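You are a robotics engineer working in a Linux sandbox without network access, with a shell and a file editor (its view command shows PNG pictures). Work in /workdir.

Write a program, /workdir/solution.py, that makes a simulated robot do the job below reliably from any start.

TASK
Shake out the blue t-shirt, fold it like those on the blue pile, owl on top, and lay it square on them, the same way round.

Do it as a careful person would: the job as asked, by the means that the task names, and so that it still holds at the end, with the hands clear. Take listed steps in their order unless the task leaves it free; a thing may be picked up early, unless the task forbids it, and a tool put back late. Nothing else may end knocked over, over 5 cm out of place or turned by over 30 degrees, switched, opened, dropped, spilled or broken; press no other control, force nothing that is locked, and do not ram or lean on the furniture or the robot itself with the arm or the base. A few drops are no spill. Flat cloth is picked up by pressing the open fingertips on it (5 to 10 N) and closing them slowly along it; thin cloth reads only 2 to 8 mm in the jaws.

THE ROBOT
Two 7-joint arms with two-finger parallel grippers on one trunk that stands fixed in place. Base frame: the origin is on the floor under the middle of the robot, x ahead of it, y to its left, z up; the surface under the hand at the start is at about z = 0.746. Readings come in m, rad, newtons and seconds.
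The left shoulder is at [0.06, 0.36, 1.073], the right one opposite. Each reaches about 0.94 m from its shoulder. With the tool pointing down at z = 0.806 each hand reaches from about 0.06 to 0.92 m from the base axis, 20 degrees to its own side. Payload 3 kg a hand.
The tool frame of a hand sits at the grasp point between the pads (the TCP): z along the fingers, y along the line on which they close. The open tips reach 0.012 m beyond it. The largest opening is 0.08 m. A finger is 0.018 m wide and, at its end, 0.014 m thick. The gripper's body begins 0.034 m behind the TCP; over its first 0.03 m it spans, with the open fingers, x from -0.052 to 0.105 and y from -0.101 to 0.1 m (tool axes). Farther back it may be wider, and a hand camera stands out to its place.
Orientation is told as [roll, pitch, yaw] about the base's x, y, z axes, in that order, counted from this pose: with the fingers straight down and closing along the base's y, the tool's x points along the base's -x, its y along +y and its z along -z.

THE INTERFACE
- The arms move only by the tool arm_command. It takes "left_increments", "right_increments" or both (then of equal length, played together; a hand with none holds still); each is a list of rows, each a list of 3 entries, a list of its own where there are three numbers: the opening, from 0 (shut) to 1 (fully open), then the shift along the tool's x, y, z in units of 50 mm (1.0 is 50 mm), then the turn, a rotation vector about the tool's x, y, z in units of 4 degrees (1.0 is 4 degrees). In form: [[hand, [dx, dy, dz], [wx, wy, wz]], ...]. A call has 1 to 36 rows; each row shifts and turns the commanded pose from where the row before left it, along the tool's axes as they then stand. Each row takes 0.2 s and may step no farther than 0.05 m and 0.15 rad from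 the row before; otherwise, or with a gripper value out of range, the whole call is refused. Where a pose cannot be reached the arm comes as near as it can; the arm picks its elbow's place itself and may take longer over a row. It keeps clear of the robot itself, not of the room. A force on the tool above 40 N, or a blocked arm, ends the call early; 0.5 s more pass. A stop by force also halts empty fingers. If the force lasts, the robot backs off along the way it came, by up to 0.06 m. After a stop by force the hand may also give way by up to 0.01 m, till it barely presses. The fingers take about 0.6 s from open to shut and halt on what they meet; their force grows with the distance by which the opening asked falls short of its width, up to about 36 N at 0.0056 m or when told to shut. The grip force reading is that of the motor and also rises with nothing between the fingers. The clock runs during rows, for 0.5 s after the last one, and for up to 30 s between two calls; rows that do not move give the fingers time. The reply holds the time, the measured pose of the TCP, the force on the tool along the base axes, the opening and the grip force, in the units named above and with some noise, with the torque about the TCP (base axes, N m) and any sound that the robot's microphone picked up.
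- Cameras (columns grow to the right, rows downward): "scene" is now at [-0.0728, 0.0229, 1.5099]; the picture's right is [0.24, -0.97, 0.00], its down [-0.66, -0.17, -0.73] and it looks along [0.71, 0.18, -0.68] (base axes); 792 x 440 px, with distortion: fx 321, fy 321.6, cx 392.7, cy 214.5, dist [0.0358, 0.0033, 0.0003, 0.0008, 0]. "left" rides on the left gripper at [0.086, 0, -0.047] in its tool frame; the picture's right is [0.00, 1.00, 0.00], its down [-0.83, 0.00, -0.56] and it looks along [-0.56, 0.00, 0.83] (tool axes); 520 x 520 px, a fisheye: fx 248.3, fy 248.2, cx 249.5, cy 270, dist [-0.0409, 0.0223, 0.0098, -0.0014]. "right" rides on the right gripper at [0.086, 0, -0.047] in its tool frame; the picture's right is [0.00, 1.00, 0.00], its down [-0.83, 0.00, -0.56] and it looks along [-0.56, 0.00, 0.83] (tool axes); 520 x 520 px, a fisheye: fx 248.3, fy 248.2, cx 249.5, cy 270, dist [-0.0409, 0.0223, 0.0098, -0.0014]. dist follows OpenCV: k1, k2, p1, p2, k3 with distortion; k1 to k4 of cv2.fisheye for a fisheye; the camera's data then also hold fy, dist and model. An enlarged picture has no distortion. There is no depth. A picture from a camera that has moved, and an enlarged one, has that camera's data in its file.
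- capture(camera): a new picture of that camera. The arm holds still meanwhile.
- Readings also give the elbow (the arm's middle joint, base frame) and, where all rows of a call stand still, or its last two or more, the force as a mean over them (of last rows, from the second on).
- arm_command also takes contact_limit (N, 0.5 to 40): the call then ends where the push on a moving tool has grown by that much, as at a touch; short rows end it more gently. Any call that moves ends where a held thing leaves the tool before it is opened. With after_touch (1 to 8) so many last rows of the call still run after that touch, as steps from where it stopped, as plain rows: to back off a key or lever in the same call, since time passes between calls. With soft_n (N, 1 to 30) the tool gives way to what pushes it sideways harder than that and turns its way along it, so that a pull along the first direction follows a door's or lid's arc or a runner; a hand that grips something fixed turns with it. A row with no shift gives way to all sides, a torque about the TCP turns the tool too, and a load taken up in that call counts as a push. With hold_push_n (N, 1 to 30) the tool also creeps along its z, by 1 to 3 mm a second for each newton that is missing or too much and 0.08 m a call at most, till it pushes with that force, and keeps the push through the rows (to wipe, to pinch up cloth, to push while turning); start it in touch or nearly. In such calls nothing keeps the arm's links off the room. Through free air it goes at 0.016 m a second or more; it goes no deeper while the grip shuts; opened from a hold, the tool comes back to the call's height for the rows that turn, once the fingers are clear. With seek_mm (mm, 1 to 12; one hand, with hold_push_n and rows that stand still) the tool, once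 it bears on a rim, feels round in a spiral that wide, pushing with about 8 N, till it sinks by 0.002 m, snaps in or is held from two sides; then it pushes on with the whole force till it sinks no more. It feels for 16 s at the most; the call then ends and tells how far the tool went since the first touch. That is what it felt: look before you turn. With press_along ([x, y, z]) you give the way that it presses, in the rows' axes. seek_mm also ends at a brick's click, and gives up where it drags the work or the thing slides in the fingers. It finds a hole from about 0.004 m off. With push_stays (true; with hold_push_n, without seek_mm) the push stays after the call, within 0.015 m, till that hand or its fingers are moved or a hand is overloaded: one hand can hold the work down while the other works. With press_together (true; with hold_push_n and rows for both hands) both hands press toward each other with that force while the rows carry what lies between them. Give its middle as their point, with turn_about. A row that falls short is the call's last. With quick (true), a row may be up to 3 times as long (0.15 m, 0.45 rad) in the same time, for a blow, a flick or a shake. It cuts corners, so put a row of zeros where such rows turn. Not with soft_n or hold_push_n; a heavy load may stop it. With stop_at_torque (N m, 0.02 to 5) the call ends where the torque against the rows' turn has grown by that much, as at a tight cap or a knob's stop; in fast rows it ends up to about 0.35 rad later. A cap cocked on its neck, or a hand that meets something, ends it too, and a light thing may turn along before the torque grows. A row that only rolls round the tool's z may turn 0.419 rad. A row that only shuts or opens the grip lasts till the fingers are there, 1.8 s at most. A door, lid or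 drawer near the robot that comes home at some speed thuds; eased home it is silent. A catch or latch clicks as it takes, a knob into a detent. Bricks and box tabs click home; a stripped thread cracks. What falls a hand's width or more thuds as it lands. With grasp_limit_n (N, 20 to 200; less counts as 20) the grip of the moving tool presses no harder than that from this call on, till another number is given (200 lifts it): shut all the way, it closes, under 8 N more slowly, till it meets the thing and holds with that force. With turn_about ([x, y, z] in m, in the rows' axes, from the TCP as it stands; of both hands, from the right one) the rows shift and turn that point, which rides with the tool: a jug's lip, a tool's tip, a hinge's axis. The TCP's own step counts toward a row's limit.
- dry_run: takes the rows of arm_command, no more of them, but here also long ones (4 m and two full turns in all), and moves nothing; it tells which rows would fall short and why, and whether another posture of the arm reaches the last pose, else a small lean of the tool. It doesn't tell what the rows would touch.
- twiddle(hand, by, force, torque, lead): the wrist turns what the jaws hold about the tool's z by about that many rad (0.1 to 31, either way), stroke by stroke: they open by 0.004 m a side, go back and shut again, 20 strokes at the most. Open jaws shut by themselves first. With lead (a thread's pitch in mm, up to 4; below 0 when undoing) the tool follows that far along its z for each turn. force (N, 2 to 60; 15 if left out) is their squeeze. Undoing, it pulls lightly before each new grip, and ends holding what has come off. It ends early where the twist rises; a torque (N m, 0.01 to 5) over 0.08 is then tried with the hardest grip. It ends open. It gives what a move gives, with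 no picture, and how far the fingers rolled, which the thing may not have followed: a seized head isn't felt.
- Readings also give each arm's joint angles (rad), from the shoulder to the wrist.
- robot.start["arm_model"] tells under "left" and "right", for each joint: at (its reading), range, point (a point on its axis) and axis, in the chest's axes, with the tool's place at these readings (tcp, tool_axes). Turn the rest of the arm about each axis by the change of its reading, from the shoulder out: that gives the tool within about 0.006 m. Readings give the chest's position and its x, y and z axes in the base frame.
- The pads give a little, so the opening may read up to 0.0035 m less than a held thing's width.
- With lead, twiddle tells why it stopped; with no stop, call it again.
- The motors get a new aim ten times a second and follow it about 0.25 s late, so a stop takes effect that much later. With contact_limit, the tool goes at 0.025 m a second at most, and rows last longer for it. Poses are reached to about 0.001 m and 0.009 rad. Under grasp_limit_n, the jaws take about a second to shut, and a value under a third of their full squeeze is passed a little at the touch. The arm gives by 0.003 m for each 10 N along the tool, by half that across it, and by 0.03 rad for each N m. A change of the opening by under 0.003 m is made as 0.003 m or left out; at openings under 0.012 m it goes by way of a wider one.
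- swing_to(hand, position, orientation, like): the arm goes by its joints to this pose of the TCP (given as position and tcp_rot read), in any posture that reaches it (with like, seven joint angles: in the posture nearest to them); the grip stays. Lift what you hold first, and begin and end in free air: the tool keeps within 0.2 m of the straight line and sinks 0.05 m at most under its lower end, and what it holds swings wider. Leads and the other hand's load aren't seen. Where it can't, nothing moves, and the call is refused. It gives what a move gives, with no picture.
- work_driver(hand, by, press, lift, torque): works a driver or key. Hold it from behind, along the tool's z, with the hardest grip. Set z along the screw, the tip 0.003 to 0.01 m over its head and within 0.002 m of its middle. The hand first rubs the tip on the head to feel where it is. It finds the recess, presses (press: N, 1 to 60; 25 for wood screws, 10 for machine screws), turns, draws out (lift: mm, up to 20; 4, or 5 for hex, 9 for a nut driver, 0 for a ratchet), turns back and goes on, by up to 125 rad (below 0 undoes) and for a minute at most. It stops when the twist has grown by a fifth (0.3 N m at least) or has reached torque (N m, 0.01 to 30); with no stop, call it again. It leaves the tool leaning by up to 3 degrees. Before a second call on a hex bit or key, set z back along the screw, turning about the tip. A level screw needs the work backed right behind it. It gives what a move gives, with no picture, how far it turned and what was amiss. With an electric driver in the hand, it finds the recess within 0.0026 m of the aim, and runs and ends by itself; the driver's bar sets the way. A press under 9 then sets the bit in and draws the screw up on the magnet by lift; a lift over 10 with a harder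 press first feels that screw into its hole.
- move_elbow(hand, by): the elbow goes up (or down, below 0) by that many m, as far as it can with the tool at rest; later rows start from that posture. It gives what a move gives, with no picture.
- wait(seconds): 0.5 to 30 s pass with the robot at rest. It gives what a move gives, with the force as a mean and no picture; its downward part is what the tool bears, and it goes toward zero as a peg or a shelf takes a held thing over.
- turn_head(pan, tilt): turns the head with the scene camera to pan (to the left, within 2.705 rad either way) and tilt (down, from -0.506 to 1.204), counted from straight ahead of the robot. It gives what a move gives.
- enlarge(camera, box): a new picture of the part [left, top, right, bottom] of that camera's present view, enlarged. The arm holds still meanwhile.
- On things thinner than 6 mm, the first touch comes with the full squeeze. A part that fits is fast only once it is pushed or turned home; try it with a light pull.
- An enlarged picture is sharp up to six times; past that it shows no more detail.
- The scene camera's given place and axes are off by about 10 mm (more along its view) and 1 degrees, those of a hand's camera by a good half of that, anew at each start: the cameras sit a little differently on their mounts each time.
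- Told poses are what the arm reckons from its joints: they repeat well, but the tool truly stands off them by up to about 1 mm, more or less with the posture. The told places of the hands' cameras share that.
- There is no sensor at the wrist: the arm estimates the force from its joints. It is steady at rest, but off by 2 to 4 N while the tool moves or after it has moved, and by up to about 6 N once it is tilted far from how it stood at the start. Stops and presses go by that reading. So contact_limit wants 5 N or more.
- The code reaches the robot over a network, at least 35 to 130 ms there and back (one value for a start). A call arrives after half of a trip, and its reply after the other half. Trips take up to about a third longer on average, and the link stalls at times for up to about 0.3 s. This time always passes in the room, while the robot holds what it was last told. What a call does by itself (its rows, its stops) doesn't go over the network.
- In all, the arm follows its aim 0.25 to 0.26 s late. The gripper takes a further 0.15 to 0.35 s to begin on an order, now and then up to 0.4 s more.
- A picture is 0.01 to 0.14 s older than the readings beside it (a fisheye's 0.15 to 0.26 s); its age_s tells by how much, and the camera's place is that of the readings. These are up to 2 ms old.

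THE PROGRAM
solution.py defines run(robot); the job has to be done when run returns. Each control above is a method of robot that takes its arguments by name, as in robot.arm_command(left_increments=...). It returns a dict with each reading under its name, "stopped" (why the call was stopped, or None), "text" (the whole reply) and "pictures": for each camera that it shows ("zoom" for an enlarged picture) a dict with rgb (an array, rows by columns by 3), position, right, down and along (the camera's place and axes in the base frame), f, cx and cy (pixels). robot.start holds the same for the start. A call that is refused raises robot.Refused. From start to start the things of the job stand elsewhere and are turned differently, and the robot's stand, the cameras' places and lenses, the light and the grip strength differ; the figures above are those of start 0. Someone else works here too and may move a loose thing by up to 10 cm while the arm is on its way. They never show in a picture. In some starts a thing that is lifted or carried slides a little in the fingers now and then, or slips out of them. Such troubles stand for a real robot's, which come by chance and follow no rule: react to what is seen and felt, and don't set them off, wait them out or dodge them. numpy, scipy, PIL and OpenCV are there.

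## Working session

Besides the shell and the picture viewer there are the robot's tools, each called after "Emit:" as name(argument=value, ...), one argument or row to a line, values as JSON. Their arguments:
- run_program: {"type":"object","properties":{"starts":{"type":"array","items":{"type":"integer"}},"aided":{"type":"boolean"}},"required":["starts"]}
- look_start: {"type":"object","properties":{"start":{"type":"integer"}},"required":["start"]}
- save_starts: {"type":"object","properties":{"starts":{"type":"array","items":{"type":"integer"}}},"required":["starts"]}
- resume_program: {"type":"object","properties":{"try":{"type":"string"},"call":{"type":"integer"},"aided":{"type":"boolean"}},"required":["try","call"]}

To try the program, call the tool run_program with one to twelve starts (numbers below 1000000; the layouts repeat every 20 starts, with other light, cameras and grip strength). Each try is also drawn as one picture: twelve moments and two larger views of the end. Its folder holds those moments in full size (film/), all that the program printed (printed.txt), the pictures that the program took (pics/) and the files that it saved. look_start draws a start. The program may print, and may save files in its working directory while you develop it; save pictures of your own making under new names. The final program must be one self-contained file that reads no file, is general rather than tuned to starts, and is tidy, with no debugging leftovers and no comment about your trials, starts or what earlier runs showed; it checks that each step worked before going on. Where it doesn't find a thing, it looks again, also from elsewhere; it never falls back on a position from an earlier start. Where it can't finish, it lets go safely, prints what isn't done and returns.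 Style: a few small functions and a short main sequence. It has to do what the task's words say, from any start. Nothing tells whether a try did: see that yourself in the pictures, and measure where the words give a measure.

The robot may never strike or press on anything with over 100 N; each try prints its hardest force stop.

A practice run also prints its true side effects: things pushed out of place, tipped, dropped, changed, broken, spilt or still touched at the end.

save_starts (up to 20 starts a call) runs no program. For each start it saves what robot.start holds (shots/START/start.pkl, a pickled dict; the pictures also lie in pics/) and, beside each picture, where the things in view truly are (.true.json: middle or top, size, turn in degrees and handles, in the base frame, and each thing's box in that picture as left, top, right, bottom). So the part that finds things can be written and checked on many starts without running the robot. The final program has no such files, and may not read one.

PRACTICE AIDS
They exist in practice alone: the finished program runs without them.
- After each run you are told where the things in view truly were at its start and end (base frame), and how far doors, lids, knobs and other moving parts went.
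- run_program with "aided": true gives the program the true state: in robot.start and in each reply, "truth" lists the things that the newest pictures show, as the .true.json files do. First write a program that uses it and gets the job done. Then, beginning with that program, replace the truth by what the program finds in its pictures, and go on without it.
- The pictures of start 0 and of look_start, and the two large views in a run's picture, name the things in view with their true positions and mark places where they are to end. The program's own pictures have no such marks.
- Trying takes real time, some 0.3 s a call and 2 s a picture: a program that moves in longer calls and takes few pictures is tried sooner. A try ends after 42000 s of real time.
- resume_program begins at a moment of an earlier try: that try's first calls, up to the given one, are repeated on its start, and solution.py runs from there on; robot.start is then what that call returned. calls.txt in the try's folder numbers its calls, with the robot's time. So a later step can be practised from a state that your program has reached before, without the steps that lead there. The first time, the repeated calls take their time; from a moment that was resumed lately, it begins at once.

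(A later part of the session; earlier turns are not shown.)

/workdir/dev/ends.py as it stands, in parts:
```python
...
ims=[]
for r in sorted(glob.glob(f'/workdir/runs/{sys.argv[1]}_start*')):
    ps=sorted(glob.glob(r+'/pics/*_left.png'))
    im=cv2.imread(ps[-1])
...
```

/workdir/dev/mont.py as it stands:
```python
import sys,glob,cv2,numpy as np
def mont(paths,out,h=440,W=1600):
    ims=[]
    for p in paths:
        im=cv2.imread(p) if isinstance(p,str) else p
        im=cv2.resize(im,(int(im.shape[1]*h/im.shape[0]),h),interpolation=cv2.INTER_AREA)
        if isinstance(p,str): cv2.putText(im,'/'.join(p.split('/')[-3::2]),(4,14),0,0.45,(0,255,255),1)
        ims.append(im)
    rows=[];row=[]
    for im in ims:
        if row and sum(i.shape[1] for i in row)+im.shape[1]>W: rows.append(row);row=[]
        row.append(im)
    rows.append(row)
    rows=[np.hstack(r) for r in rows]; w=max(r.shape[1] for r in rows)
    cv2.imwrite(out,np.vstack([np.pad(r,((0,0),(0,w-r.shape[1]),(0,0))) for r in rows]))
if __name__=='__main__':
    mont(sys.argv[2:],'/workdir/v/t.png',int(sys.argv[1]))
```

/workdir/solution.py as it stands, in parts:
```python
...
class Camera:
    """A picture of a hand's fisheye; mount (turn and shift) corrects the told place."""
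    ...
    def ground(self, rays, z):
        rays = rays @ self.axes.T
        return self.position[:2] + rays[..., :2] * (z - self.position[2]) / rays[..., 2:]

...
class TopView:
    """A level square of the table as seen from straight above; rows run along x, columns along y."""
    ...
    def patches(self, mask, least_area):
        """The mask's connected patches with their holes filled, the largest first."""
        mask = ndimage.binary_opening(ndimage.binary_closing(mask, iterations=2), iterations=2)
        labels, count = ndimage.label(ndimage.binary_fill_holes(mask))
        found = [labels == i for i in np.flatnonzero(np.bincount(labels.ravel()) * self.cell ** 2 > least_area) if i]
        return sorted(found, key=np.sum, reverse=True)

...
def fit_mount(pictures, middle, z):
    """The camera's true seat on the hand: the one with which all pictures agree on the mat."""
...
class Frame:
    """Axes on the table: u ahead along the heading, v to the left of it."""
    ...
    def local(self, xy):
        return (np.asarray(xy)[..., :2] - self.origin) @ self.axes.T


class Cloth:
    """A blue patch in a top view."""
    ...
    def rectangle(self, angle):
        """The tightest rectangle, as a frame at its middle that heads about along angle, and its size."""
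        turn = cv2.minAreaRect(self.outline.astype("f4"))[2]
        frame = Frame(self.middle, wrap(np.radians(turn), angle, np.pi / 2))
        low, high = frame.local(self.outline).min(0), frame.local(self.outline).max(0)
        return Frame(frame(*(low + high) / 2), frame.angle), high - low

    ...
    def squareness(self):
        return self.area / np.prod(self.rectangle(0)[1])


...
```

```bash
cd /workdir/dev; cat > meas.py <<'E'
import sys,glob,json,cv2,numpy as np
sys.path.insert(0,'/workdir')
import solution as S
from mont import mont
def load(p):
    d=json.load(open(p[:-4]+'.json')); d['rgb']=cv2.imread(p)[...,::-1].copy(); return d
T=json.load(open(f'true_{sys.argv[1]}.json'))
ims=[]
for r in sorted(glob.glob(f'/workdir/runs/{sys.argv[1]}_start*')):
    s=r.split('start')[-1]; x,y,yaw,nx,ny=T[s]
    ps=sorted(glob.glob(r+'/pics/*_left.png'))
    first_right=sorted(glob.glob(r+'/pics/*_right.png'))[1]
    cal=[load(p) for p in ps if p<first_right][-4:]
    bare=S.Camera(cal[1]).ground(np.array([0,0,1.0]),0.74)
    m=S.fit_mount(cal,bare,0.741)
    cam=S.Camera(load(ps[-1]),m)
    pile=S.Frame([x,y],np.radians(yaw+90))
    v=S.TopView(cam,[x,y],0.17,0.792,0.00085)
    vv=S.TopView(cam,[x,y],0.36,0.792)
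    cl=[c for c in (S.Cloth(vv,p) for p in vv.patches(vv.cloth,0.008)) if c.shows_owl][0]
    L=pile.local(cl.outline); half=np.array([0.229,0.189])/2
    over=np.r_[L.max(0)-half,-L.min(0)-half]
    fr,size=cl.rectangle(pile.angle)
    print(s,'size diff mm',np.round(1000*(size-2*half)),'edges far,left,near,right',np.round(1000*over),'turn %.1f'%np.degrees(fr.angle-pile.angle),'neck off (own mid) %.0f'%(1000*fr.local([nx,ny])[1]),'sq %.2f'%cl.squareness())
    im=np.clip(v.rgb[::-1,::-1,::-1],0,255).astype('u1').copy()
    c=(pile(half[0]*np.array([1,1,-1,-1]),half[1]*np.array([1,-1,-1,1]))-v.corner)/v.cell; n=len(im)-1
    cv2.polylines(im,[np.round(np.c_[n-c[:,1],n-c[:,0]]).astype(int)],True,(0,0,255))
    cv2.putText(im,s,(4,16),0,0.55,(0,255,255),1)
    ims.append(im)
mont(ims,'/workdir/v/t.png',400,1620)
E
cat > true_058.json <<'E'
{"220":[0.418,0.878,-89.5,0.524,0.877],"221":[0.418,0.878,-90,0.528,0.878],"223":[0.469,0.621,-89,0.561,0.631],"224":[0.419,0.771,-89,0.521,0.774],"225":[0.418,0.676,-89,0.526,0.679],"226":[0.419,0.771,-89,0.517,0.792],"228":[0.419,0.673,-89,0.524,0.683],"229":[0.419,0.675,-89,0.507,0.657],"232":[0.419,0.474,-89,0.525,0.487],"234":[0.418,0.626,-90,0.51,0.623],"236":[0.418,0.779,-89,0.528,0.771],"238":[0.419,0.726,-90,0.526,0.728]}
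E
python meas.py 058
```

```text
220 size diff mm [9. 5.] edges far,left,near,right [ 2. -0.  7.  5.] turn 0.5 neck off (own mid) 0 sq 0.91
221 size diff mm [ 6. 11.] edges far,left,near,right [ 4. -1.  2. 12.] turn 0.0 neck off (own mid) 7 sq 0.91
223 size diff mm [10. 18.] edges far,left,near,right [ 0.  7.  8. 12.] turn -1.0 neck off (own mid) 11 sq 0.84
224 size diff mm [-0.  8.] edges far,left,near,right [3. 8. 2. 7.] turn -4.7 neck off (own mid) 6 sq 0.92
225 size diff mm [ 5. 12.] edges far,left,near,right [ 5.  1.  1. 11.] turn 1.6 neck off (own mid) 4 sq 0.89
226 size diff mm [ 4. -2.] edges far,left,near,right [ 5.  7. -1. -0.] turn 2.9 neck off (own mid) 10 sq 0.87
228 size diff mm [10.  8.] edges far,left,near,right [9. 4. 0. 8.] turn 3.4 neck off (own mid) 5 sq 0.89
229 size diff mm [14.  3.] edges far,left,near,right [ 6. -6.  9. 11.] turn -1.0 neck off (own mid) -11 sq 0.90
232 size diff mm [ 6. 11.] edges far,left,near,right [ 8.  9. -1.  7.] turn 6.0 neck off (own mid) 3 sq 0.88
234 size diff mm [14.  5.] edges far,left,near,right [ 6. -6.  8. 10.] turn 0.0 neck off (own mid) 5 sq 0.90
236 size diff mm [ 6. -3.] edges far,left,near,right [ 5. -9.  2.  6.] turn 0.1 neck off (own mid) -3 sq 0.91
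238 size diff mm [ 5. -3.] edges far,left,near,right [ 1. -4.  4.  1.] turn 0.0 neck off (own mid) 5 sq 0.91
```

View /workdir/v/t.png

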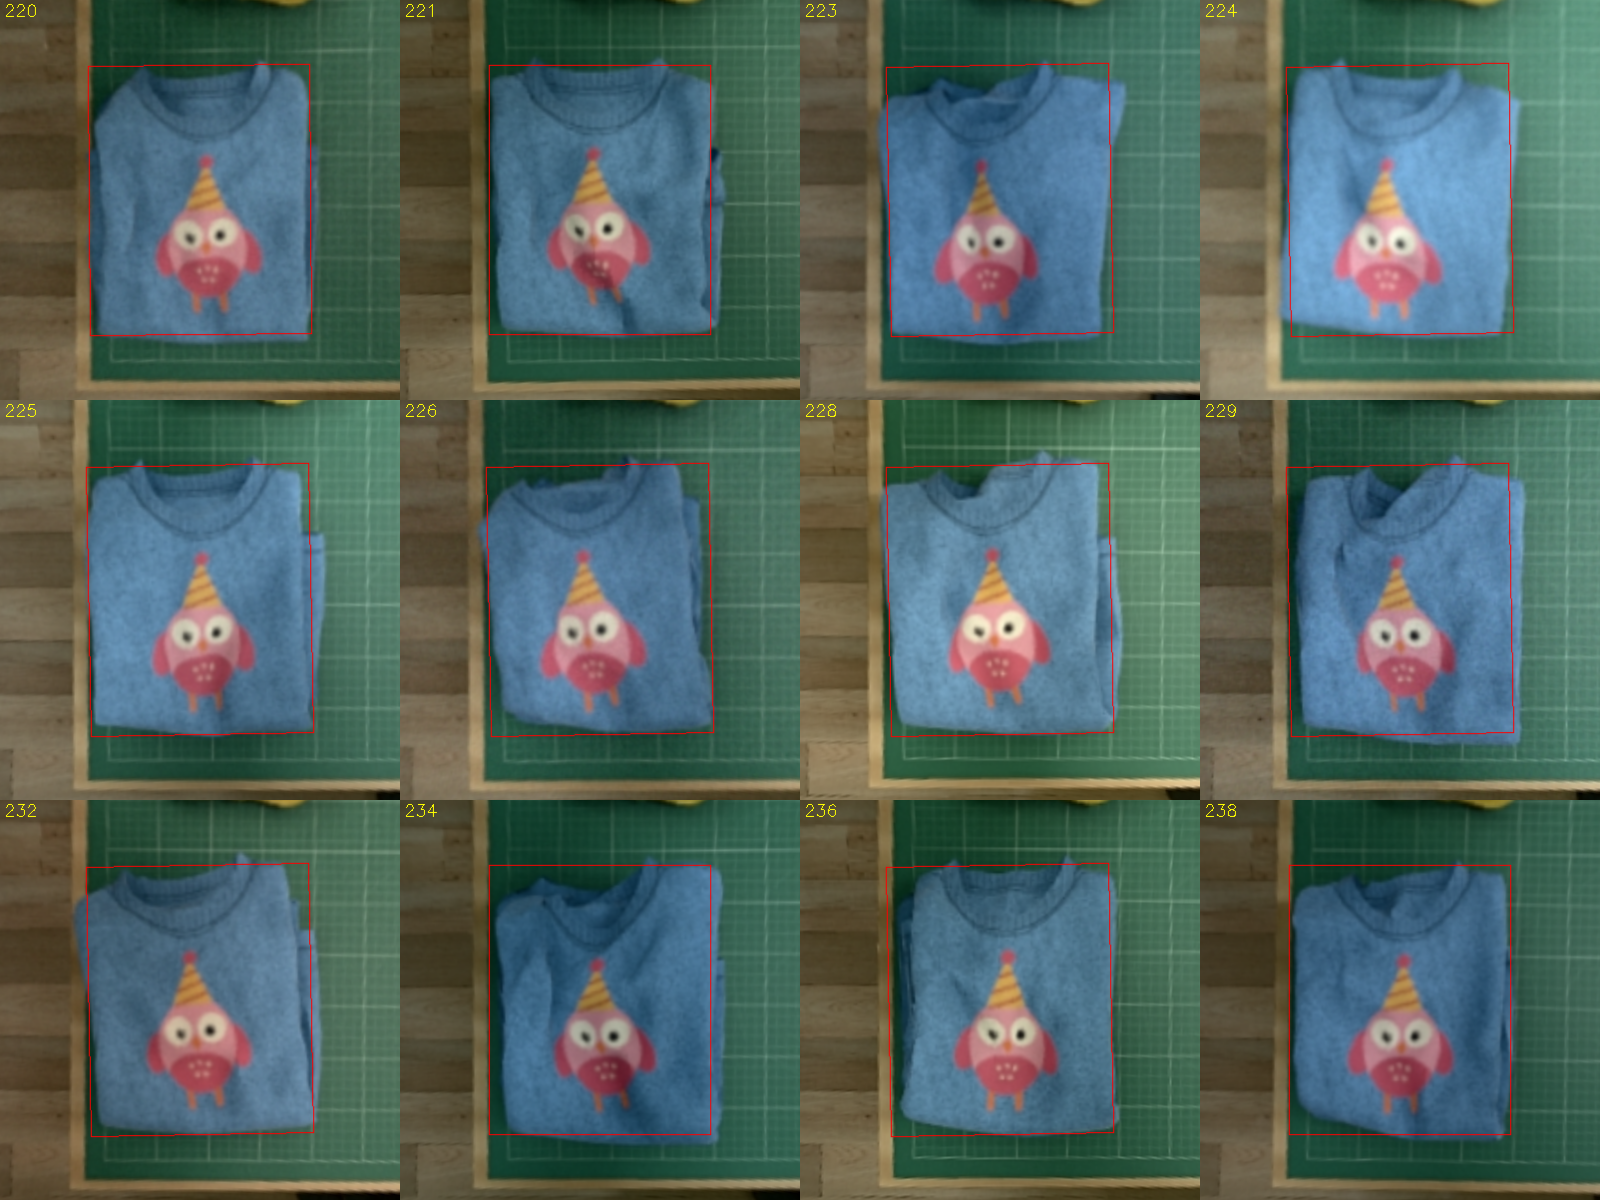

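Emit:
run_program(
  starts=[242,247,250,251,253,255,257,259],
)

```text
start 242: the program ran to its end; ended at 362 s after 165 calls; force stops 0; side effects: none; picture: runs/059_start242/film.png
truly, at the start (base frame, m): blue t-shirt middle [0.707, 0.176, 0.774], its own corners (two of the hem, then the upper outer ends) [[0.632, 0.15, 0.743], [0.7, 0.178, 0.743], [0.782, 0.095, 0.743], [0.633, 0.235, 0.743]], the middle of its top edge [0.794, 0.177, 0.747], 21% lying open; blue album page middle [0.612, -0.155, 0.756], turned -90.0 degrees; purple album page middle [0.524, -0.155, 0.756], turned -90.0 degrees; spacer strip middle [0.662, -0.25, 0.755], turned -90.0 degrees; yellow album page middle [0.7, -0.155, 0.756], turned -90.0 degrees; spacer strip middle [0.662, -0.3, 0.755], turned -90.0 degrees; spacer strip middle [0.662, -0.35, 0.755], turned -90.0 degrees; album back cover middle [0.552, -0.35, 0.767], turned -90.0 degrees; album leaflet middle [0.913, -0.35, 0.873], turned -90.0 degrees
truly, at the end (base frame, m): blue t-shirt middle [0.405, 0.769, 0.796], its own corners (two of the hem, then the upper outer ends) [[0.439, 0.835, 0.803], [0.45, 0.749, 0.795], [0.443, 0.804, 0.79], [0.431, 0.72, 0.8]], the middle of its top edge [0.525, 0.774, 0.787], 27% lying open; album back cover middle [0.552, -0.35, 0.767], turned -90.0 degrees; folded blue t-shirt middle [0.418, 0.775, 0.773], turned -89.0 degrees; folded blue t-shirt middle [0.428, 0.779, 0.752], turned -92.0 degrees; purple album page middle [0.524, -0.155, 0.756], turned -90.0 degrees; spacer strip middle [0.662, -0.35, 0.755], turned -90.0 degrees; spacer strip middle [0.662, -0.3, 0.755], turned -90.0 degrees; yellow napkin middle [0.662, 0.734, 0.766], its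 own corners [[0.687, 0.83, 0.768], [0.654, 0.729, 0.742], [0.716, 0.634, 0.742], [0.728, 0.8, 0.742]], 29% lying open; spacer strip middle [0.662, -0.25, 0.755], turned -90.0 degrees; blue album page middle [0.612, -0.155, 0.756], turned -90.0 degrees; yellow album page middle [0.7, -0.155, 0.756], turned -90.0 degrees
The shirt lies on the pile, owl on top, at most 4 mm over its edges.

start 247: the program ran to its end; ended at 329 s after 149 calls; force stops 0; side effects: none; picture: runs/059_start247/film.png
truly, at the start (base frame, m): blue t-shirt middle [0.676, 0.016, 0.774], its own corners (two of the hem, then the upper outer ends) [[0.597, 0.012, 0.743], [0.669, 0.019, 0.743], [0.724, -0.084, 0.743], [0.622, 0.093, 0.743]], the middle of its top edge [0.76, -0.008, 0.747], 20% lying open; purple album page middle [0.524, -0.305, 0.756], turned -90.0 degrees; blue album page middle [0.612, -0.305, 0.756], turned -90.0 degrees; yellow album page middle [0.7, -0.305, 0.756], turned -90.0 degrees; spacer strip middle [0.662, -0.4, 0.755], turned -90.0 degrees; spacer strip middle [0.662, -0.45, 0.755], turned -90.0 degrees; album back cover middle [0.552, -0.5, 0.767], turned -90.0 degrees; spacer strip middle [0.662, -0.5, 0.755], turned -90.0 degrees
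truly, at the end (base frame, m): blue t-shirt middle [0.413, 0.625, 0.797], its own corners (two of the hem, then the upper outer ends) [[0.491, 0.681, 0.789], [0.464, 0.633, 0.792], [0.445, 0.631, 0.796], [0.422, 0.614, 0.808]], the middle of its top edge [0.52, 0.62, 0.785], 26% lying open; purple album page middle [0.524, -0.305, 0.756], turned -90.0 degrees; folded blue t-shirt middle [0.418, 0.622, 0.773], turned -89.0 degrees; album back cover middle [0.552, -0.5, 0.767], turned -90.0 degrees; folded blue t-shirt middle [0.428, 0.626, 0.752], turned -91.0 degrees; blue album page middle [0.612, -0.305, 0.756], turned -90.0 degrees; spacer strip middle [0.662, -0.4, 0.755], turned -90.0 degrees; spacer strip middle [0.662, -0.45, 0.755], turned -90.0 degrees; yellow napkin middle [0.662, 0.584, 0.766], its own corners [[0.687, 0.68, 0.768], [0.654, 0.579, 0.742], [0.716, 0.484, 0.742], [0.728, 0.65, 0.742]], 29% lying open; spacer strip middle [0.662, -0.5, 0.755], turned -90.0 degrees; yellow album page middle [0.7, -0.305, 0.756], turned -90.0 degrees
The shirt lies on the pile, owl on top, at most 0 mm over its edges.

start 250: the program ran to its end; ended at 333 s after 151 calls; force stops 0; side effects: none; picture: runs/059_start250/film.png
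truly, at the start (base frame, m): blue t-shirt middle [0.679, 0.018, 0.774], its own corners (two of the hem, then the upper outer ends) [[0.6, 0.013, 0.743], [0.672, 0.022, 0.743], [0.73, -0.08, 0.743], [0.623, 0.095, 0.743]], the middle of its top edge [0.763, -0.003, 0.747], 21% lying open; blue album page middle [0.612, -0.305, 0.756], turned -90.0 degrees; purple album page middle [0.524, -0.305, 0.756], turned -90.0 degrees; yellow album page middle [0.7, -0.305, 0.756], turned -90.0 degrees; spacer strip middle [0.662, -0.4, 0.755], turned -90.0 degrees; spacer strip middle [0.662, -0.45, 0.755], turned -90.0 degrees; spacer strip middle [0.662, -0.5, 0.755], turned -90.0 degrees; album back cover middle [0.552, -0.5, 0.767], turned -90.0 degrees
truly, at the end (base frame, m): blue t-shirt middle [0.409, 0.626, 0.797], its own corners (two of the hem, then the upper outer ends) [[0.481, 0.671, 0.789], [0.447, 0.63, 0.794], [0.453, 0.692, 0.796], [0.43, 0.594, 0.804]], the middle of its top edge [0.521, 0.644, 0.786], 27% lying open; purple album page middle [0.524, -0.305, 0.756], turned -90.0 degrees; folded blue t-shirt middle [0.418, 0.626, 0.773], turned -90.0 degrees; album back cover middle [0.552, -0.5, 0.767], turned -90.0 degrees; folded blue t-shirt middle [0.428, 0.629, 0.752], turned -92.0 degrees; blue album page middle [0.612, -0.305, 0.756], turned -90.0 degrees; spacer strip middle [0.662, -0.4, 0.755], turned -90.0 degrees; spacer strip middle [0.662, -0.45, 0.755], turned -90.0 degrees; yellow napkin middle [0.662, 0.583, 0.766], its own corners [[0.688, 0.68, 0.768], [0.655, 0.578, 0.742], [0.716, 0.484, 0.742], [0.728, 0.649, 0.742]], 29% lying open; spacer strip middle [0.662, -0.5, 0.755], turned -90.0 degrees; yellow album page middle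 [0.7, -0.305, 0.756], turned -90.0 degrees
The shirt lies on the pile, owl on top, at most 8 mm over its edges.

start 251: the program ran to its end; ended at 342 s after 153 calls; force stops 0; side effects: none; picture: runs/059_start251/film.png
truly, at the start (base frame, m): blue t-shirt middle [0.724, 0.138, 0.774], its own corners (two of the hem, then the upper outer ends) [[0.646, 0.152, 0.743], [0.718, 0.143, 0.743], [0.748, 0.03, 0.743], [0.689, 0.225, 0.743]], the middle of its top edge [0.8, 0.096, 0.747], 20% lying open; spacer strip middle [0.662, -0.25, 0.755], turned -90.0 degrees; spacer strip middle [0.662, -0.3, 0.755], turned -90.0 degrees; blue album page middle [0.612, -0.155, 0.756], turned -90.0 degrees; yellow album page middle [0.7, -0.155, 0.756], turned -90.0 degrees; spacer strip middle [0.662, -0.35, 0.755], turned -90.0 degrees; purple album page middle [0.524, -0.155, 0.756], turned -90.0 degrees; album back cover middle [0.552, -0.35, 0.767], turned -90.0 degrees; album leaflet middle [0.913, -0.35, 0.873], turned -90.0 degrees
truly, at the end (base frame, m): blue t-shirt middle [0.405, 0.769, 0.795], its own corners (two of the hem, then the upper outer ends) [[0.477, 0.8, 0.794], [0.439, 0.747, 0.789], [0.447, 0.818, 0.798], [0.437, 0.708, 0.805]], the middle of its top edge [0.522, 0.777, 0.785], 28% lying open; album back cover middle [0.552, -0.35, 0.767], turned -90.0 degrees; folded blue t-shirt middle [0.419, 0.773, 0.773], turned -89.0 degrees; folded blue t-shirt middle [0.429, 0.777, 0.752], turned -92.0 degrees; purple album page middle [0.524, -0.155, 0.756], turned -90.0 degrees; spacer strip middle [0.662, -0.35, 0.755], turned -90.0 degrees; spacer strip middle [0.662, -0.3, 0.755], turned -90.0 degrees; yellow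 napkin middle [0.662, 0.734, 0.766], its own corners [[0.687, 0.83, 0.768], [0.654, 0.729, 0.742], [0.716, 0.634, 0.742], [0.728, 0.8, 0.742]], 29% lying open; spacer strip middle [0.662, -0.25, 0.755], turned -90.0 degrees; blue album page middle [0.612, -0.155, 0.756], turned -90.0 degrees; yellow album page middle [0.7, -0.155, 0.756], turned -90.0 degrees
The shirt lies on the pile, owl on top, at most 7 mm over its edges.

start 253: the program ran to its end; ended at 321 s after 144 calls; force stops 0; side effects: none; picture: runs/059_start253/film.png
truly, at the start (base frame, m): blue t-shirt middle [0.682, 0.049, 0.774], its own corners (two of the hem, then the upper outer ends) [[0.604, 0.033, 0.743], [0.674, 0.051, 0.743], [0.745, -0.041, 0.743], [0.616, 0.117, 0.743]], the middle of its top edge [0.768, 0.039, 0.747], 20% lying open; blue album page middle [0.612, -0.255, 0.756], turned -90.0 degrees; yellow album page middle [0.7, -0.255, 0.756], turned -90.0 degrees; purple album page middle [0.524, -0.255, 0.756], turned -90.0 degrees; spacer strip middle [0.662, -0.35, 0.755], turned -90.0 degrees; spacer strip middle [0.662, -0.4, 0.755], turned -90.0 degrees; spacer strip middle [0.662, -0.45, 0.755], turned -90.0 degrees
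truly, at the end (base frame, m): blue t-shirt middle [0.408, 0.672, 0.797], its own corners (two of the hem, then the upper outer ends) [[0.483, 0.716, 0.786], [0.439, 0.658, 0.794], [0.438, 0.721, 0.794], [0.44, 0.653, 0.801]], the middle of its top edge [0.518, 0.69, 0.785], 25% lying open; purple album page middle [0.524, -0.255, 0.756], turned -90.0 degrees; folded blue t-shirt middle [0.419, 0.674, 0.773], turned -89.0 degrees; album back cover middle [0.552, -0.45, 0.767], turned -90.0 degrees; folded blue t-shirt middle [0.429, 0.677, 0.752], turned -92.0 degrees; blue album page middle [0.612, -0.255, 0.756], turned -90.0 degrees; spacer strip middle [0.662, -0.35, 0.755], turned -90.0 degrees; spacer strip middle [0.662, -0.4, 0.755], turned -90.0 degrees; yellow napkin middle [0.662, 0.634, 0.766], its own corners [[0.687, 0.73, 0.768], [0.654, 0.629, 0.742], [0.716, 0.534, 0.742], [0.728, 0.7, 0.742]], 29% lying open; spacer strip middle [0.662, -0.45, 0.755], turned -90.0 degrees; yellow album page middle [0.7, -0.255, 0.756], turned -90.0 degrees
The shirt lies on the pile, owl on top, at most 3 mm over its edges.

start 255: the program ran to its end; ended at 324 s after 150 calls; force stops 0; side effects: none; picture: runs/059_start255/film.png
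truly, at the start (base frame, m): blue t-shirt middle [0.706, -0.018, 0.774], its own corners (two of the hem, then the upper outer ends) [[0.627, -0.007, 0.743], [0.7, -0.013, 0.743], [0.735, -0.125, 0.743], [0.667, 0.068, 0.743]], the middle of its top edge [0.784, -0.057, 0.747], 21% lying open; purple album page middle [0.574, -0.305, 0.756], turned -90.0 degrees; blue album page middle [0.662, -0.305, 0.756], turned -90.0 degrees; yellow album page middle [0.75, -0.305, 0.756], turned -90.0 degrees; spacer strip middle [0.712, -0.4, 0.755], turned -90.0 degrees; spacer strip middle [0.712, -0.45, 0.755], turned -90.0 degrees; album back cover middle [0.602, -0.5, 0.767], turned -90.0 degrees; spacer strip middle [0.712, -0.5, 0.755], turned -90.0 degrees
truly, at the end (base frame, m): blue t-shirt middle [0.461, 0.629, 0.795], its own corners (two of the hem, then the upper outer ends) [[0.531, 0.672, 0.798], [0.487, 0.538, 0.804], [0.529, 0.653, 0.79], [0.489, 0.608, 0.792]], the middle of its top edge [0.574, 0.631, 0.785], 29% lying open; folded blue t-shirt middle [0.469, 0.624, 0.773], turned -89.0 degrees; purple album page middle [0.574, -0.305, 0.756], turned -90.0 degrees; folded blue t-shirt middle [0.479, 0.627, 0.752], turned -92.0 degrees; album back cover middle [0.602, -0.5, 0.767], turned -90.0 degrees; yellow napkin middle [0.712, 0.584, 0.766], its own corners [[0.737, 0.68, 0.768], [0.704, 0.579, 0.742], [0.766, 0.484, 0.742], [0.778, 0.65, 0.742]], 29% lying open; blue album page middle [0.662, -0.305, 0.756], turned -90.0 degrees; spacer strip middle [0.712, -0.4, 0.755], turned -90.0 degrees; spacer strip middle [0.712, -0.45, 0.755], turned -90.0 degrees; spacer strip middle [0.712, -0.5, 0.755], turned -90.0 degrees; yellow album page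 middle [0.75, -0.305, 0.756], turned -90.0 degrees
The shirt lies on the pile, owl on top, at most 9 mm over its edges.

start 257: the program ran to its end; ended at 362 s after 153 calls; force stops 0; side effects: none; picture: runs/059_start257/film.png
truly, at the start (base frame, m): blue t-shirt middle [0.756, 0.151, 0.774], its own corners (two of the hem, then the upper outer ends) [[0.68, 0.175, 0.743], [0.751, 0.157, 0.743], [0.767, 0.041, 0.743], [0.732, 0.242, 0.743]], the middle of its top edge [0.826, 0.1, 0.747], 21% lying open; purple album page middle [0.574, -0.155, 0.756], turned -90.0 degrees; blue album page middle [0.662, -0.155, 0.756], turned -90.0 degrees; spacer strip middle [0.712, -0.25, 0.755], turned -90.0 degrees; yellow album page middle [0.75, -0.155, 0.756], turned -90.0 degrees; album back cover middle [0.602, -0.35, 0.767], turned -90.0 degrees; spacer strip middle [0.712, -0.3, 0.755], turned -90.0 degrees; spacer strip middle [0.712, -0.35, 0.755], turned -90.0 degrees
truly, at the end (base frame, m): blue t-shirt middle [0.457, 0.774, 0.795], its own corners (two of the hem, then the upper outer ends) [[0.527, 0.837, 0.789], [0.524, 0.721, 0.792], [0.491, 0.789, 0.792], [0.489, 0.786, 0.796]], the middle of its top edge [0.566, 0.773, 0.793], 29% lying open; folded blue t-shirt middle [0.468, 0.776, 0.773], turned -89.0 degrees; album back cover middle [0.602, -0.35, 0.767], turned -90.0 degrees; folded blue t-shirt middle [0.478, 0.779, 0.752], turned -92.0 degrees; purple album page middle [0.574, -0.155, 0.756], turned -90.0 degrees; yellow napkin middle [0.712, 0.734, 0.766], its own corners [[0.737, 0.83, 0.768], [0.704, 0.729, 0.742], [0.766, 0.634, 0.742], [0.778, 0.8, 0.742]], 29% lying open; spacer strip middle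 [0.712, -0.35, 0.755], turned -90.0 degrees; spacer strip middle [0.712, -0.3, 0.755], turned -90.0 degrees; spacer strip middle [0.712, -0.25, 0.755], turned -90.0 degrees; blue album page middle [0.662, -0.155, 0.756], turned -90.0 degrees
The shirt lies on the pile, owl on top, at most 8 mm over its edges.

start 259: the program ran to its end; ended at 413 s after 184 calls; force stops 0; side effects: none; picture: runs/059_start259/film.png
truly, at the start (base frame, m): blue t-shirt middle [0.665, 0.108, 0.774], its own corners (two of the hem, then the upper outer ends) [[0.588, 0.129, 0.743], [0.659, 0.114, 0.743], [0.681, -0.001, 0.743], [0.637, 0.198, 0.743]], the middle of its top edge [0.737, 0.061, 0.747], 21% lying open; purple album page middle [0.524, -0.205, 0.756], turned -90.0 degrees; blue album page middle [0.612, -0.205, 0.756], turned -90.0 degrees; spacer strip middle [0.662, -0.3, 0.755], turned -90.0 degrees; yellow album page middle [0.7, -0.205, 0.756], turned -90.0 degrees; spacer strip middle [0.662, -0.35, 0.755], turned -90.0 degrees; album back cover middle [0.552, -0.4, 0.767], turned -90.0 degrees; spacer strip middle [0.662, -0.4, 0.755], turned -90.0 degrees
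truly, at the end (base frame, m): blue t-shirt middle [0.408, 0.724, 0.797], its own corners (two of the hem, then the upper outer ends) [[0.466, 0.758, 0.791], [0.448, 0.688, 0.797], [0.428, 0.703, 0.792], [0.435, 0.708, 0.807]], the middle of its top edge [0.513, 0.716, 0.785], 28% lying open; album back cover middle [0.552, -0.4, 0.767], turned -90.0 degrees; folded blue t-shirt middle [0.417, 0.728, 0.773], turned -89.0 degrees; purple album page middle [0.524, -0.205, 0.756], turned -90.0 degrees; folded blue t-shirt middle [0.427, 0.731, 0.752], turned -92.0 degrees; blue album page middle [0.612, -0.205, 0.756], turned -90.0 degrees; spacer strip middle [0.662, -0.35, 0.755], turned -90.0 degrees; spacer strip middle [0.662, -0.3, 0.755], turned -90.0 degrees; spacer strip middle [0.662, -0.4, 0.755], turned -90.0 degrees; yellow napkin middle [0.662, 0.684, 0.766], its own corners [[0.687, 0.78, 0.768], [0.654, 0.679, 0.742], [0.716, 0.584, 0.742], [0.728, 0.75, 0.742]], 29% lying open; yellow album page middle [0.7, -0.205, 0.756], turned -90.0 degrees
The shirt lies on the pile, owl on top, at most 7 mm over its edges.
```

```bash
cd /workdir/dev; cat > true_059.json <<'E'
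{"242":[0.418,0.775,-89,0.525,0.774],"247":[0.418,0.622,-89,0.52,0.62],"250":[0.418,0.626,-90,0.521,0.644],"251":[0.419,0.773,-89,0.522,0.777],"253":[0.419,0.674,-89,0.518,0.69],"255":[0.469,0.624,-89,0.574,0.631],"257":[0.468,0.776,-89,0.566,0.773],"259":[0.417,0.728,-89,0.513,0.716]}
E
python meas.py 059; cmp ../solution.py ../runs/059_start259/solution.py && cmp ../solution.py ../runs/058_start220/solution.py && echo same; for r in ../runs/058_* ../runs/059_*; do echo $(basename $r) $(grep -c capture $r/calls.txt) $(grep -c move_elbow $r/calls.txt) $(grep -c swing $r/calls.txt); done
```

```text
242 size diff mm [ 4. -2.] edges far,left,near,right [ 0. -7.  3.  6.] turn -1.0 neck off (own mid) 6 sq 0.93
247 size diff mm [-5. -5.] edges far,left,near,right [-0. -1. -4. -3.] turn 0.6 neck off (own mid) -6 sq 0.92
250 size diff mm [ 8. -3.] edges far,left,near,right [8. 3. 1. 1.] turn 5.0 neck off (own mid) 10 sq 0.90
251 size diff mm [3. 4.] edges far,left,near,right [-1. -4.  5.  8.] turn -0.1 neck off (own mid) 8 sq 0.91
253 size diff mm [ 6. -8.] edges far,left,near,right [ 5.  2.  0. -0.] turn 3.5 neck off (own mid) 6 sq 0.90
255 size diff mm [ 4. 19.] edges far,left,near,right [ 2.  9.  2. 10.] turn 0.0 neck off (own mid) 5 sq 0.88
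257 size diff mm [ 0. 11.] edges far,left,near,right [-1. -2.  4. 13.] turn -1.0 neck off (own mid) 4 sq 0.90
259 size diff mm [11. 12.] edges far,left,near,right [ 8.  1.  4. 11.] turn 2.1 neck off (own mid) -11 sq 0.88
same
058_start220 32 0 5
058_start221 32 0 3
058_start223 31 0 2
058_start224 31 0 3
058_start225 31 0 4
058_start226 31 0 6
058_start228 31 0 4
058_start229 30 0 4
058_start232 31 0 4
058_start234 32 0 5
058_start236 31 0 2
058_start238 31 0 2
059_start242 32 0 7
059_start247 30 0 1
059_start250 30 0 2
059_start251 31 0 4
059_start253 30 0 3
059_start255 30 0 3
059_start257 31 0 1
059_start259 34 0 4
```

View /workdir/v/t.png

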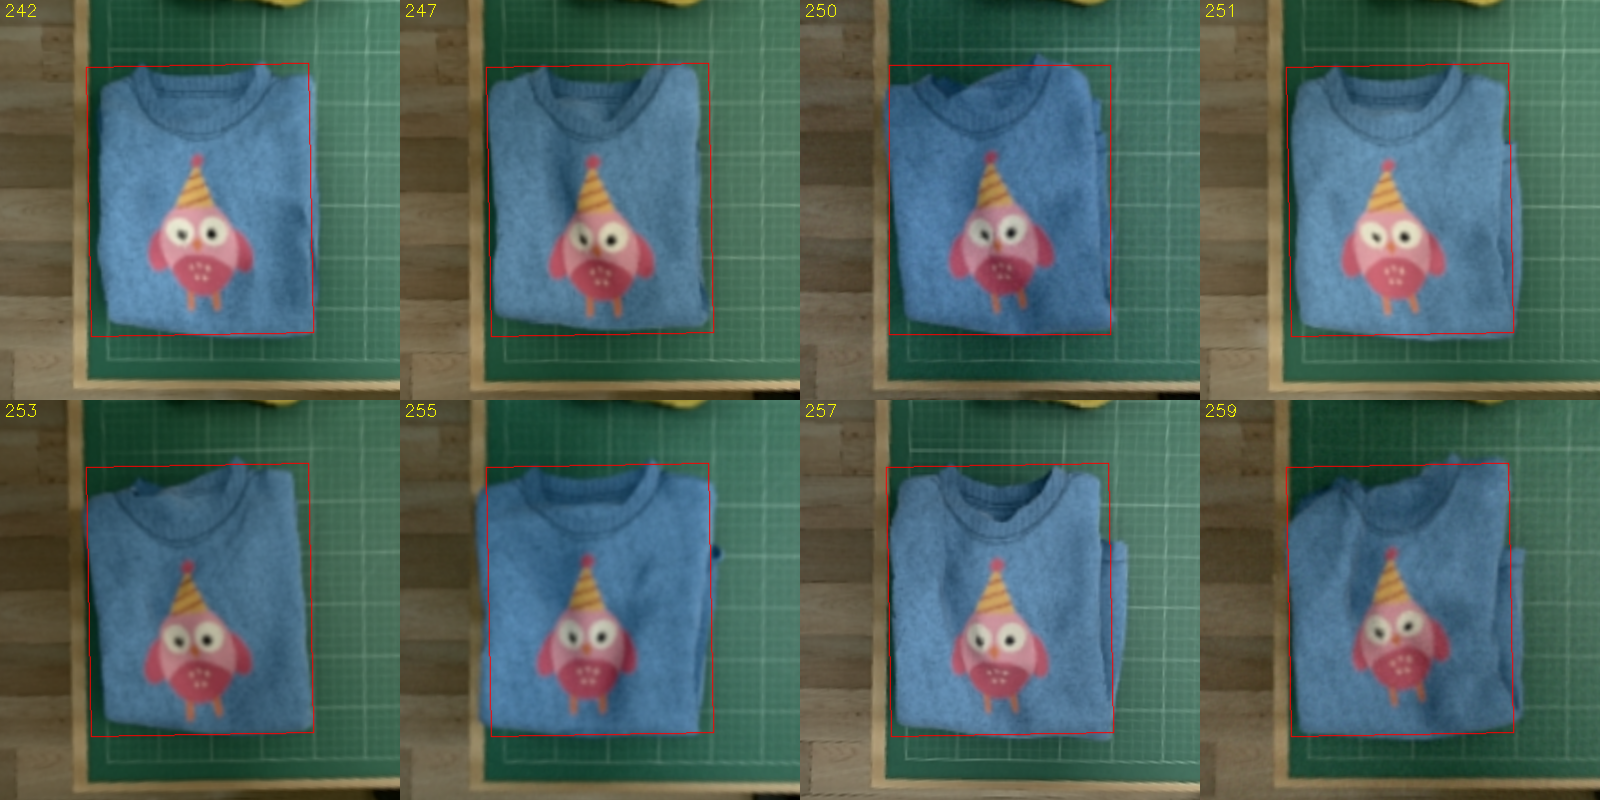

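```bash
cd /workdir/dev; cat > own.py <<'E'
import sys,glob,json,cv2,numpy as np
sys.path.insert(0,'/workdir')
import solution as S
from mont import mont
def load(p):
    d=json.load(open(p[:-4]+'.json')); d['rgb']=cv2.imread(p)[...,::-1].copy(); return d
def body(cl):
    best=None
    for a in np.radians(np.arange(-12,12.1,0.5)):
        L=S.Frame(cl.middle,a).local(cl.inside); e=[]
        for ax in (0,1):
            b=np.floor(L[:,1-ax]/0.004).astype(int); ks=np.unique(b)[2:-2]
            e.append([np.median([L[b==k,ax].min() for k in ks]),np.median([L[b==k,ax].max() for k in ks])])
        e=np.array(e); out=((L<e[:,0])|(L>e[:,1])).any(1).mean()
        if best is None or out<best[0]: best=(out,np.degrees(a),np.round(1000*np.r_[L.max(0)-e[:,1],e[:,0]-L.min(0)]),np.round(1000*(e[:,1]-e[:,0])))
    return best[1:]
ims=[]
for run in sys.argv[1:]:
  T=json.load(open(f'true_{run}.json'))
  for r in sorted(glob.glob(f'/workdir/runs/{run}_start*')):
    s=r.split('start')[-1]; x,y=T[s][:2]
    ps=sorted(glob.glob(r+'/pics/*_left.png'))
    last_cal=sorted(glob.glob(r+'/pics/*_right.png'))[4]
    res=[]
    for p,z in (([p for p in ps if p>last_cal][1],0.778),(ps[-1],0.792)):
        vv=S.TopView(S.Camera(load(p)),[x,y],0.36,z)
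        cl=min((S.Cloth(vv,q) for q in vv.patches(vv.cloth,0.008)),key=lambda c:np.linalg.norm(c.middle-[x,y]))
        res.append(body(cl))
    print(s,'pile out',res[0][1],'size',res[0][2],'| shirt turn %5.1f'%res[1][0],'out far,left,near,right',res[1][1],'size',res[1][2])
E
python own.py 058 059
```

```text
220 pile out [9. 2. 2. 2.] size [206. 176.] | shirt turn   0.0 out far,left,near,right [10.  3.  1.  4.] size [224. 186.]
221 pile out [11.  5.  2.  1.] size [205. 176.] | shirt turn   0.0 out far,left,near,right [9. 1. 3. 5.] size [221. 189.]
223 pile out [10.  3.  2.  0.] size [207. 178.] | shirt turn   0.0 out far,left,near,right [15.  7.  5. 15.] size [220. 185.]
224 pile out [10.  4.  3.  0.] size [204. 177.] | shirt turn   0.0 out far,left,near,right [13.  1.  3.  6.] size [215. 189.]
225 pile out [9. 3. 3. 0.] size [202. 174.] | shirt turn   0.0 out far,left,near,right [12.  5.  5.  6.] size [214. 186.]
226 pile out [9. 3. 2. 1.] size [206. 176.] | shirt turn   4.5 out far,left,near,right [14.  4.  4.  4.] size [215. 178.]
228 pile out [9. 3. 2. 2.] size [207. 177.] | shirt turn   4.0 out far,left,near,right [11.  2.  3.  5.] size [225. 192.]
229 pile out [9. 4. 3. 0.] size [201. 172.] | shirt turn   0.0 out far,left,near,right [17.  4.  2.  3.] size [220. 183.]
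232 pile out [9. 3. 2. 2.] size [205. 176.] | shirt turn   7.0 out far,left,near,right [10.  3.  3.  8.] size [220. 190.]
234 pile out [11.  3.  2.  0.] size [210. 182.] | shirt turn   0.0 out far,left,near,right [18.  4.  1.  3.] size [230. 192.]
236 pile out [9. 4. 2. 0.] size [208. 178.] | shirt turn   0.0 out far,left,near,right [12.  5.  3.  5.] size [224. 182.]
238 pile out [9. 3. 2. 2.] size [211. 180.] | shirt turn   0.0 out far,left,near,right [10.  3.  2.  3.] size [228. 186.]
242 pile out [11.  1.  0.  0.] size [202. 174.] | shirt turn   0.0 out far,left,near,right [11.  1.  2.  2.] size [216. 181.]
247 pile out [9. 3. 2. 2.] size [206. 176.] | shirt turn   2.5 out far,left,near,right [10.  3.  2.  4.] size [212. 175.]
250 pile out [10.  3.  2.  2.] size [208. 177.] | shirt turn   6.0 out far,left,near,right [12.  2.  3.  4.] size [223. 181.]
251 pile out [9. 4. 2. 0.] size [207. 177.] | shirt turn   0.0 out far,left,near,right [12.  4.  2.  3.] size [219. 188.]
253 pile out [10.  3.  2.  1.] size [209. 180.] | shirt turn   4.0 out far,left,near,right [13.  2.  5.  2.] size [222. 180.]
255 pile out [10.  4.  2.  0.] size [206. 177.] | shirt turn   0.0 out far,left,near,right [12.  4.  2.  9.] size [220. 194.]
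257 pile out [8. 3. 2. 2.] size [205. 174.] | shirt turn   0.0 out far,left,near,right [11.  3.  2.  5.] size [217. 191.]
259 pile out [8. 2. 2. 0.] size [208. 178.] | shirt turn   0.0 out far,left,near,right [18.  4.  5.  2.] size [219. 195.]
```

```bash
cd /workdir/dev; python - <<'E'
import glob
from mont import mont
r='/workdir/runs/059_start259'
ps=sorted(p for p in glob.glob(r+'/pics/*.png') if 'scene' not in p)
mont(ps[14:],'/workdir/v/t.png',265,1620)
E
```

```text
(no output)
```

View /workdir/v/t.png

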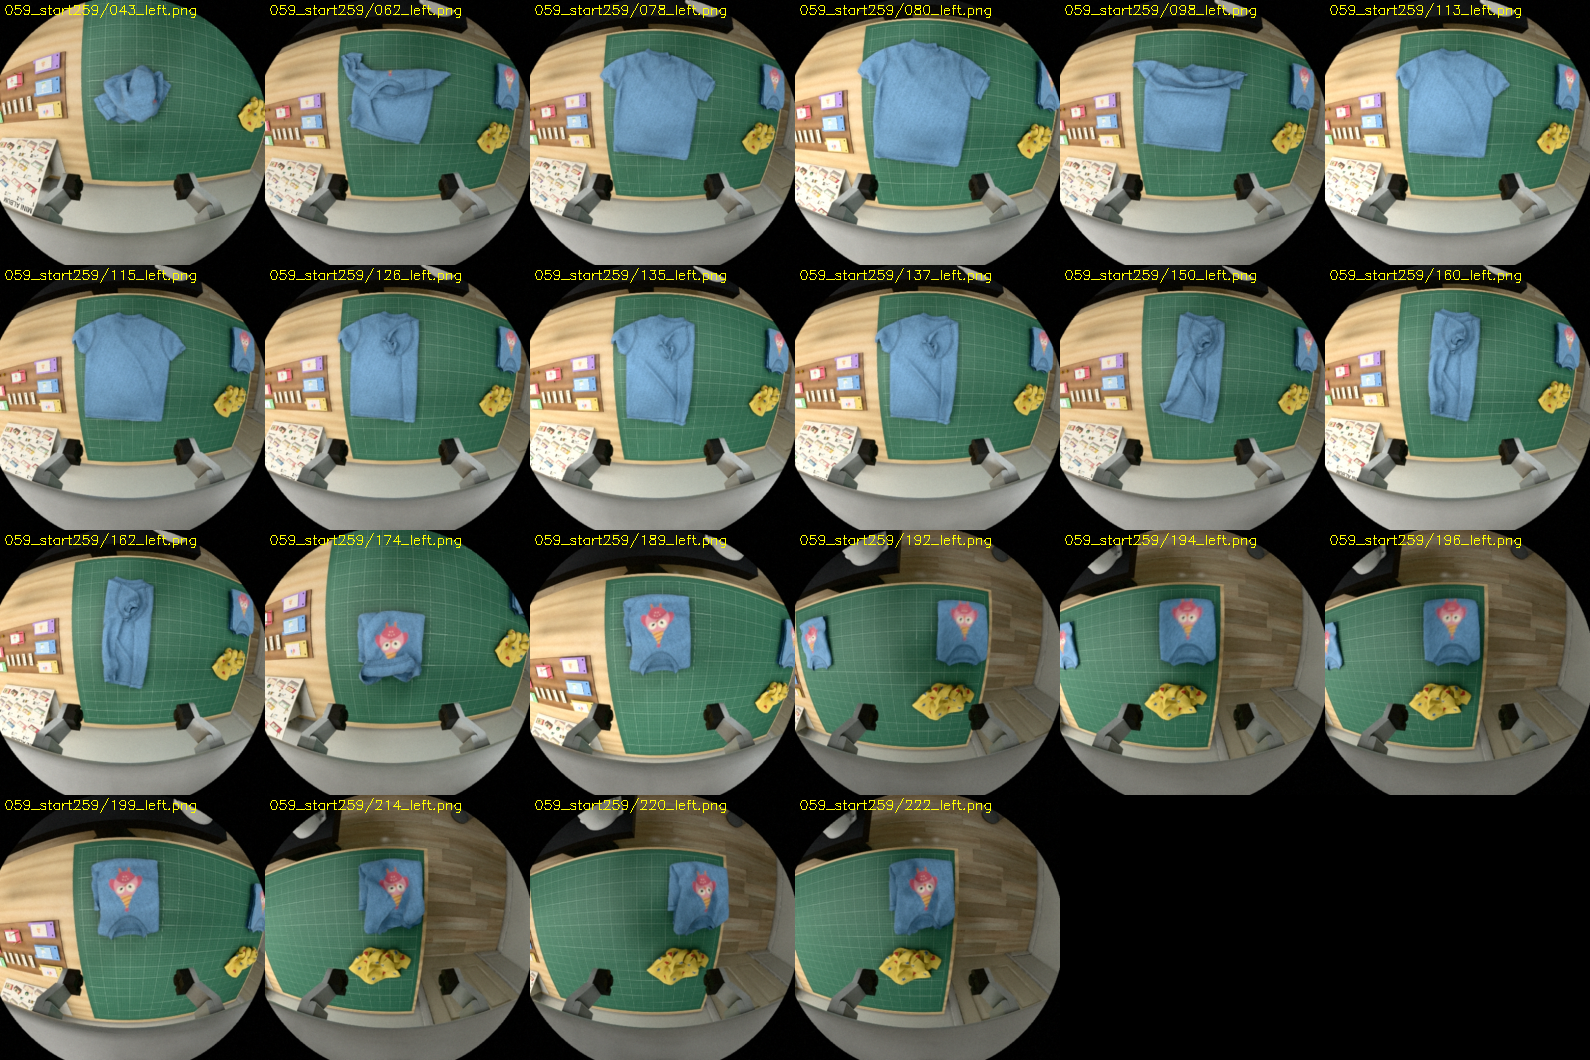

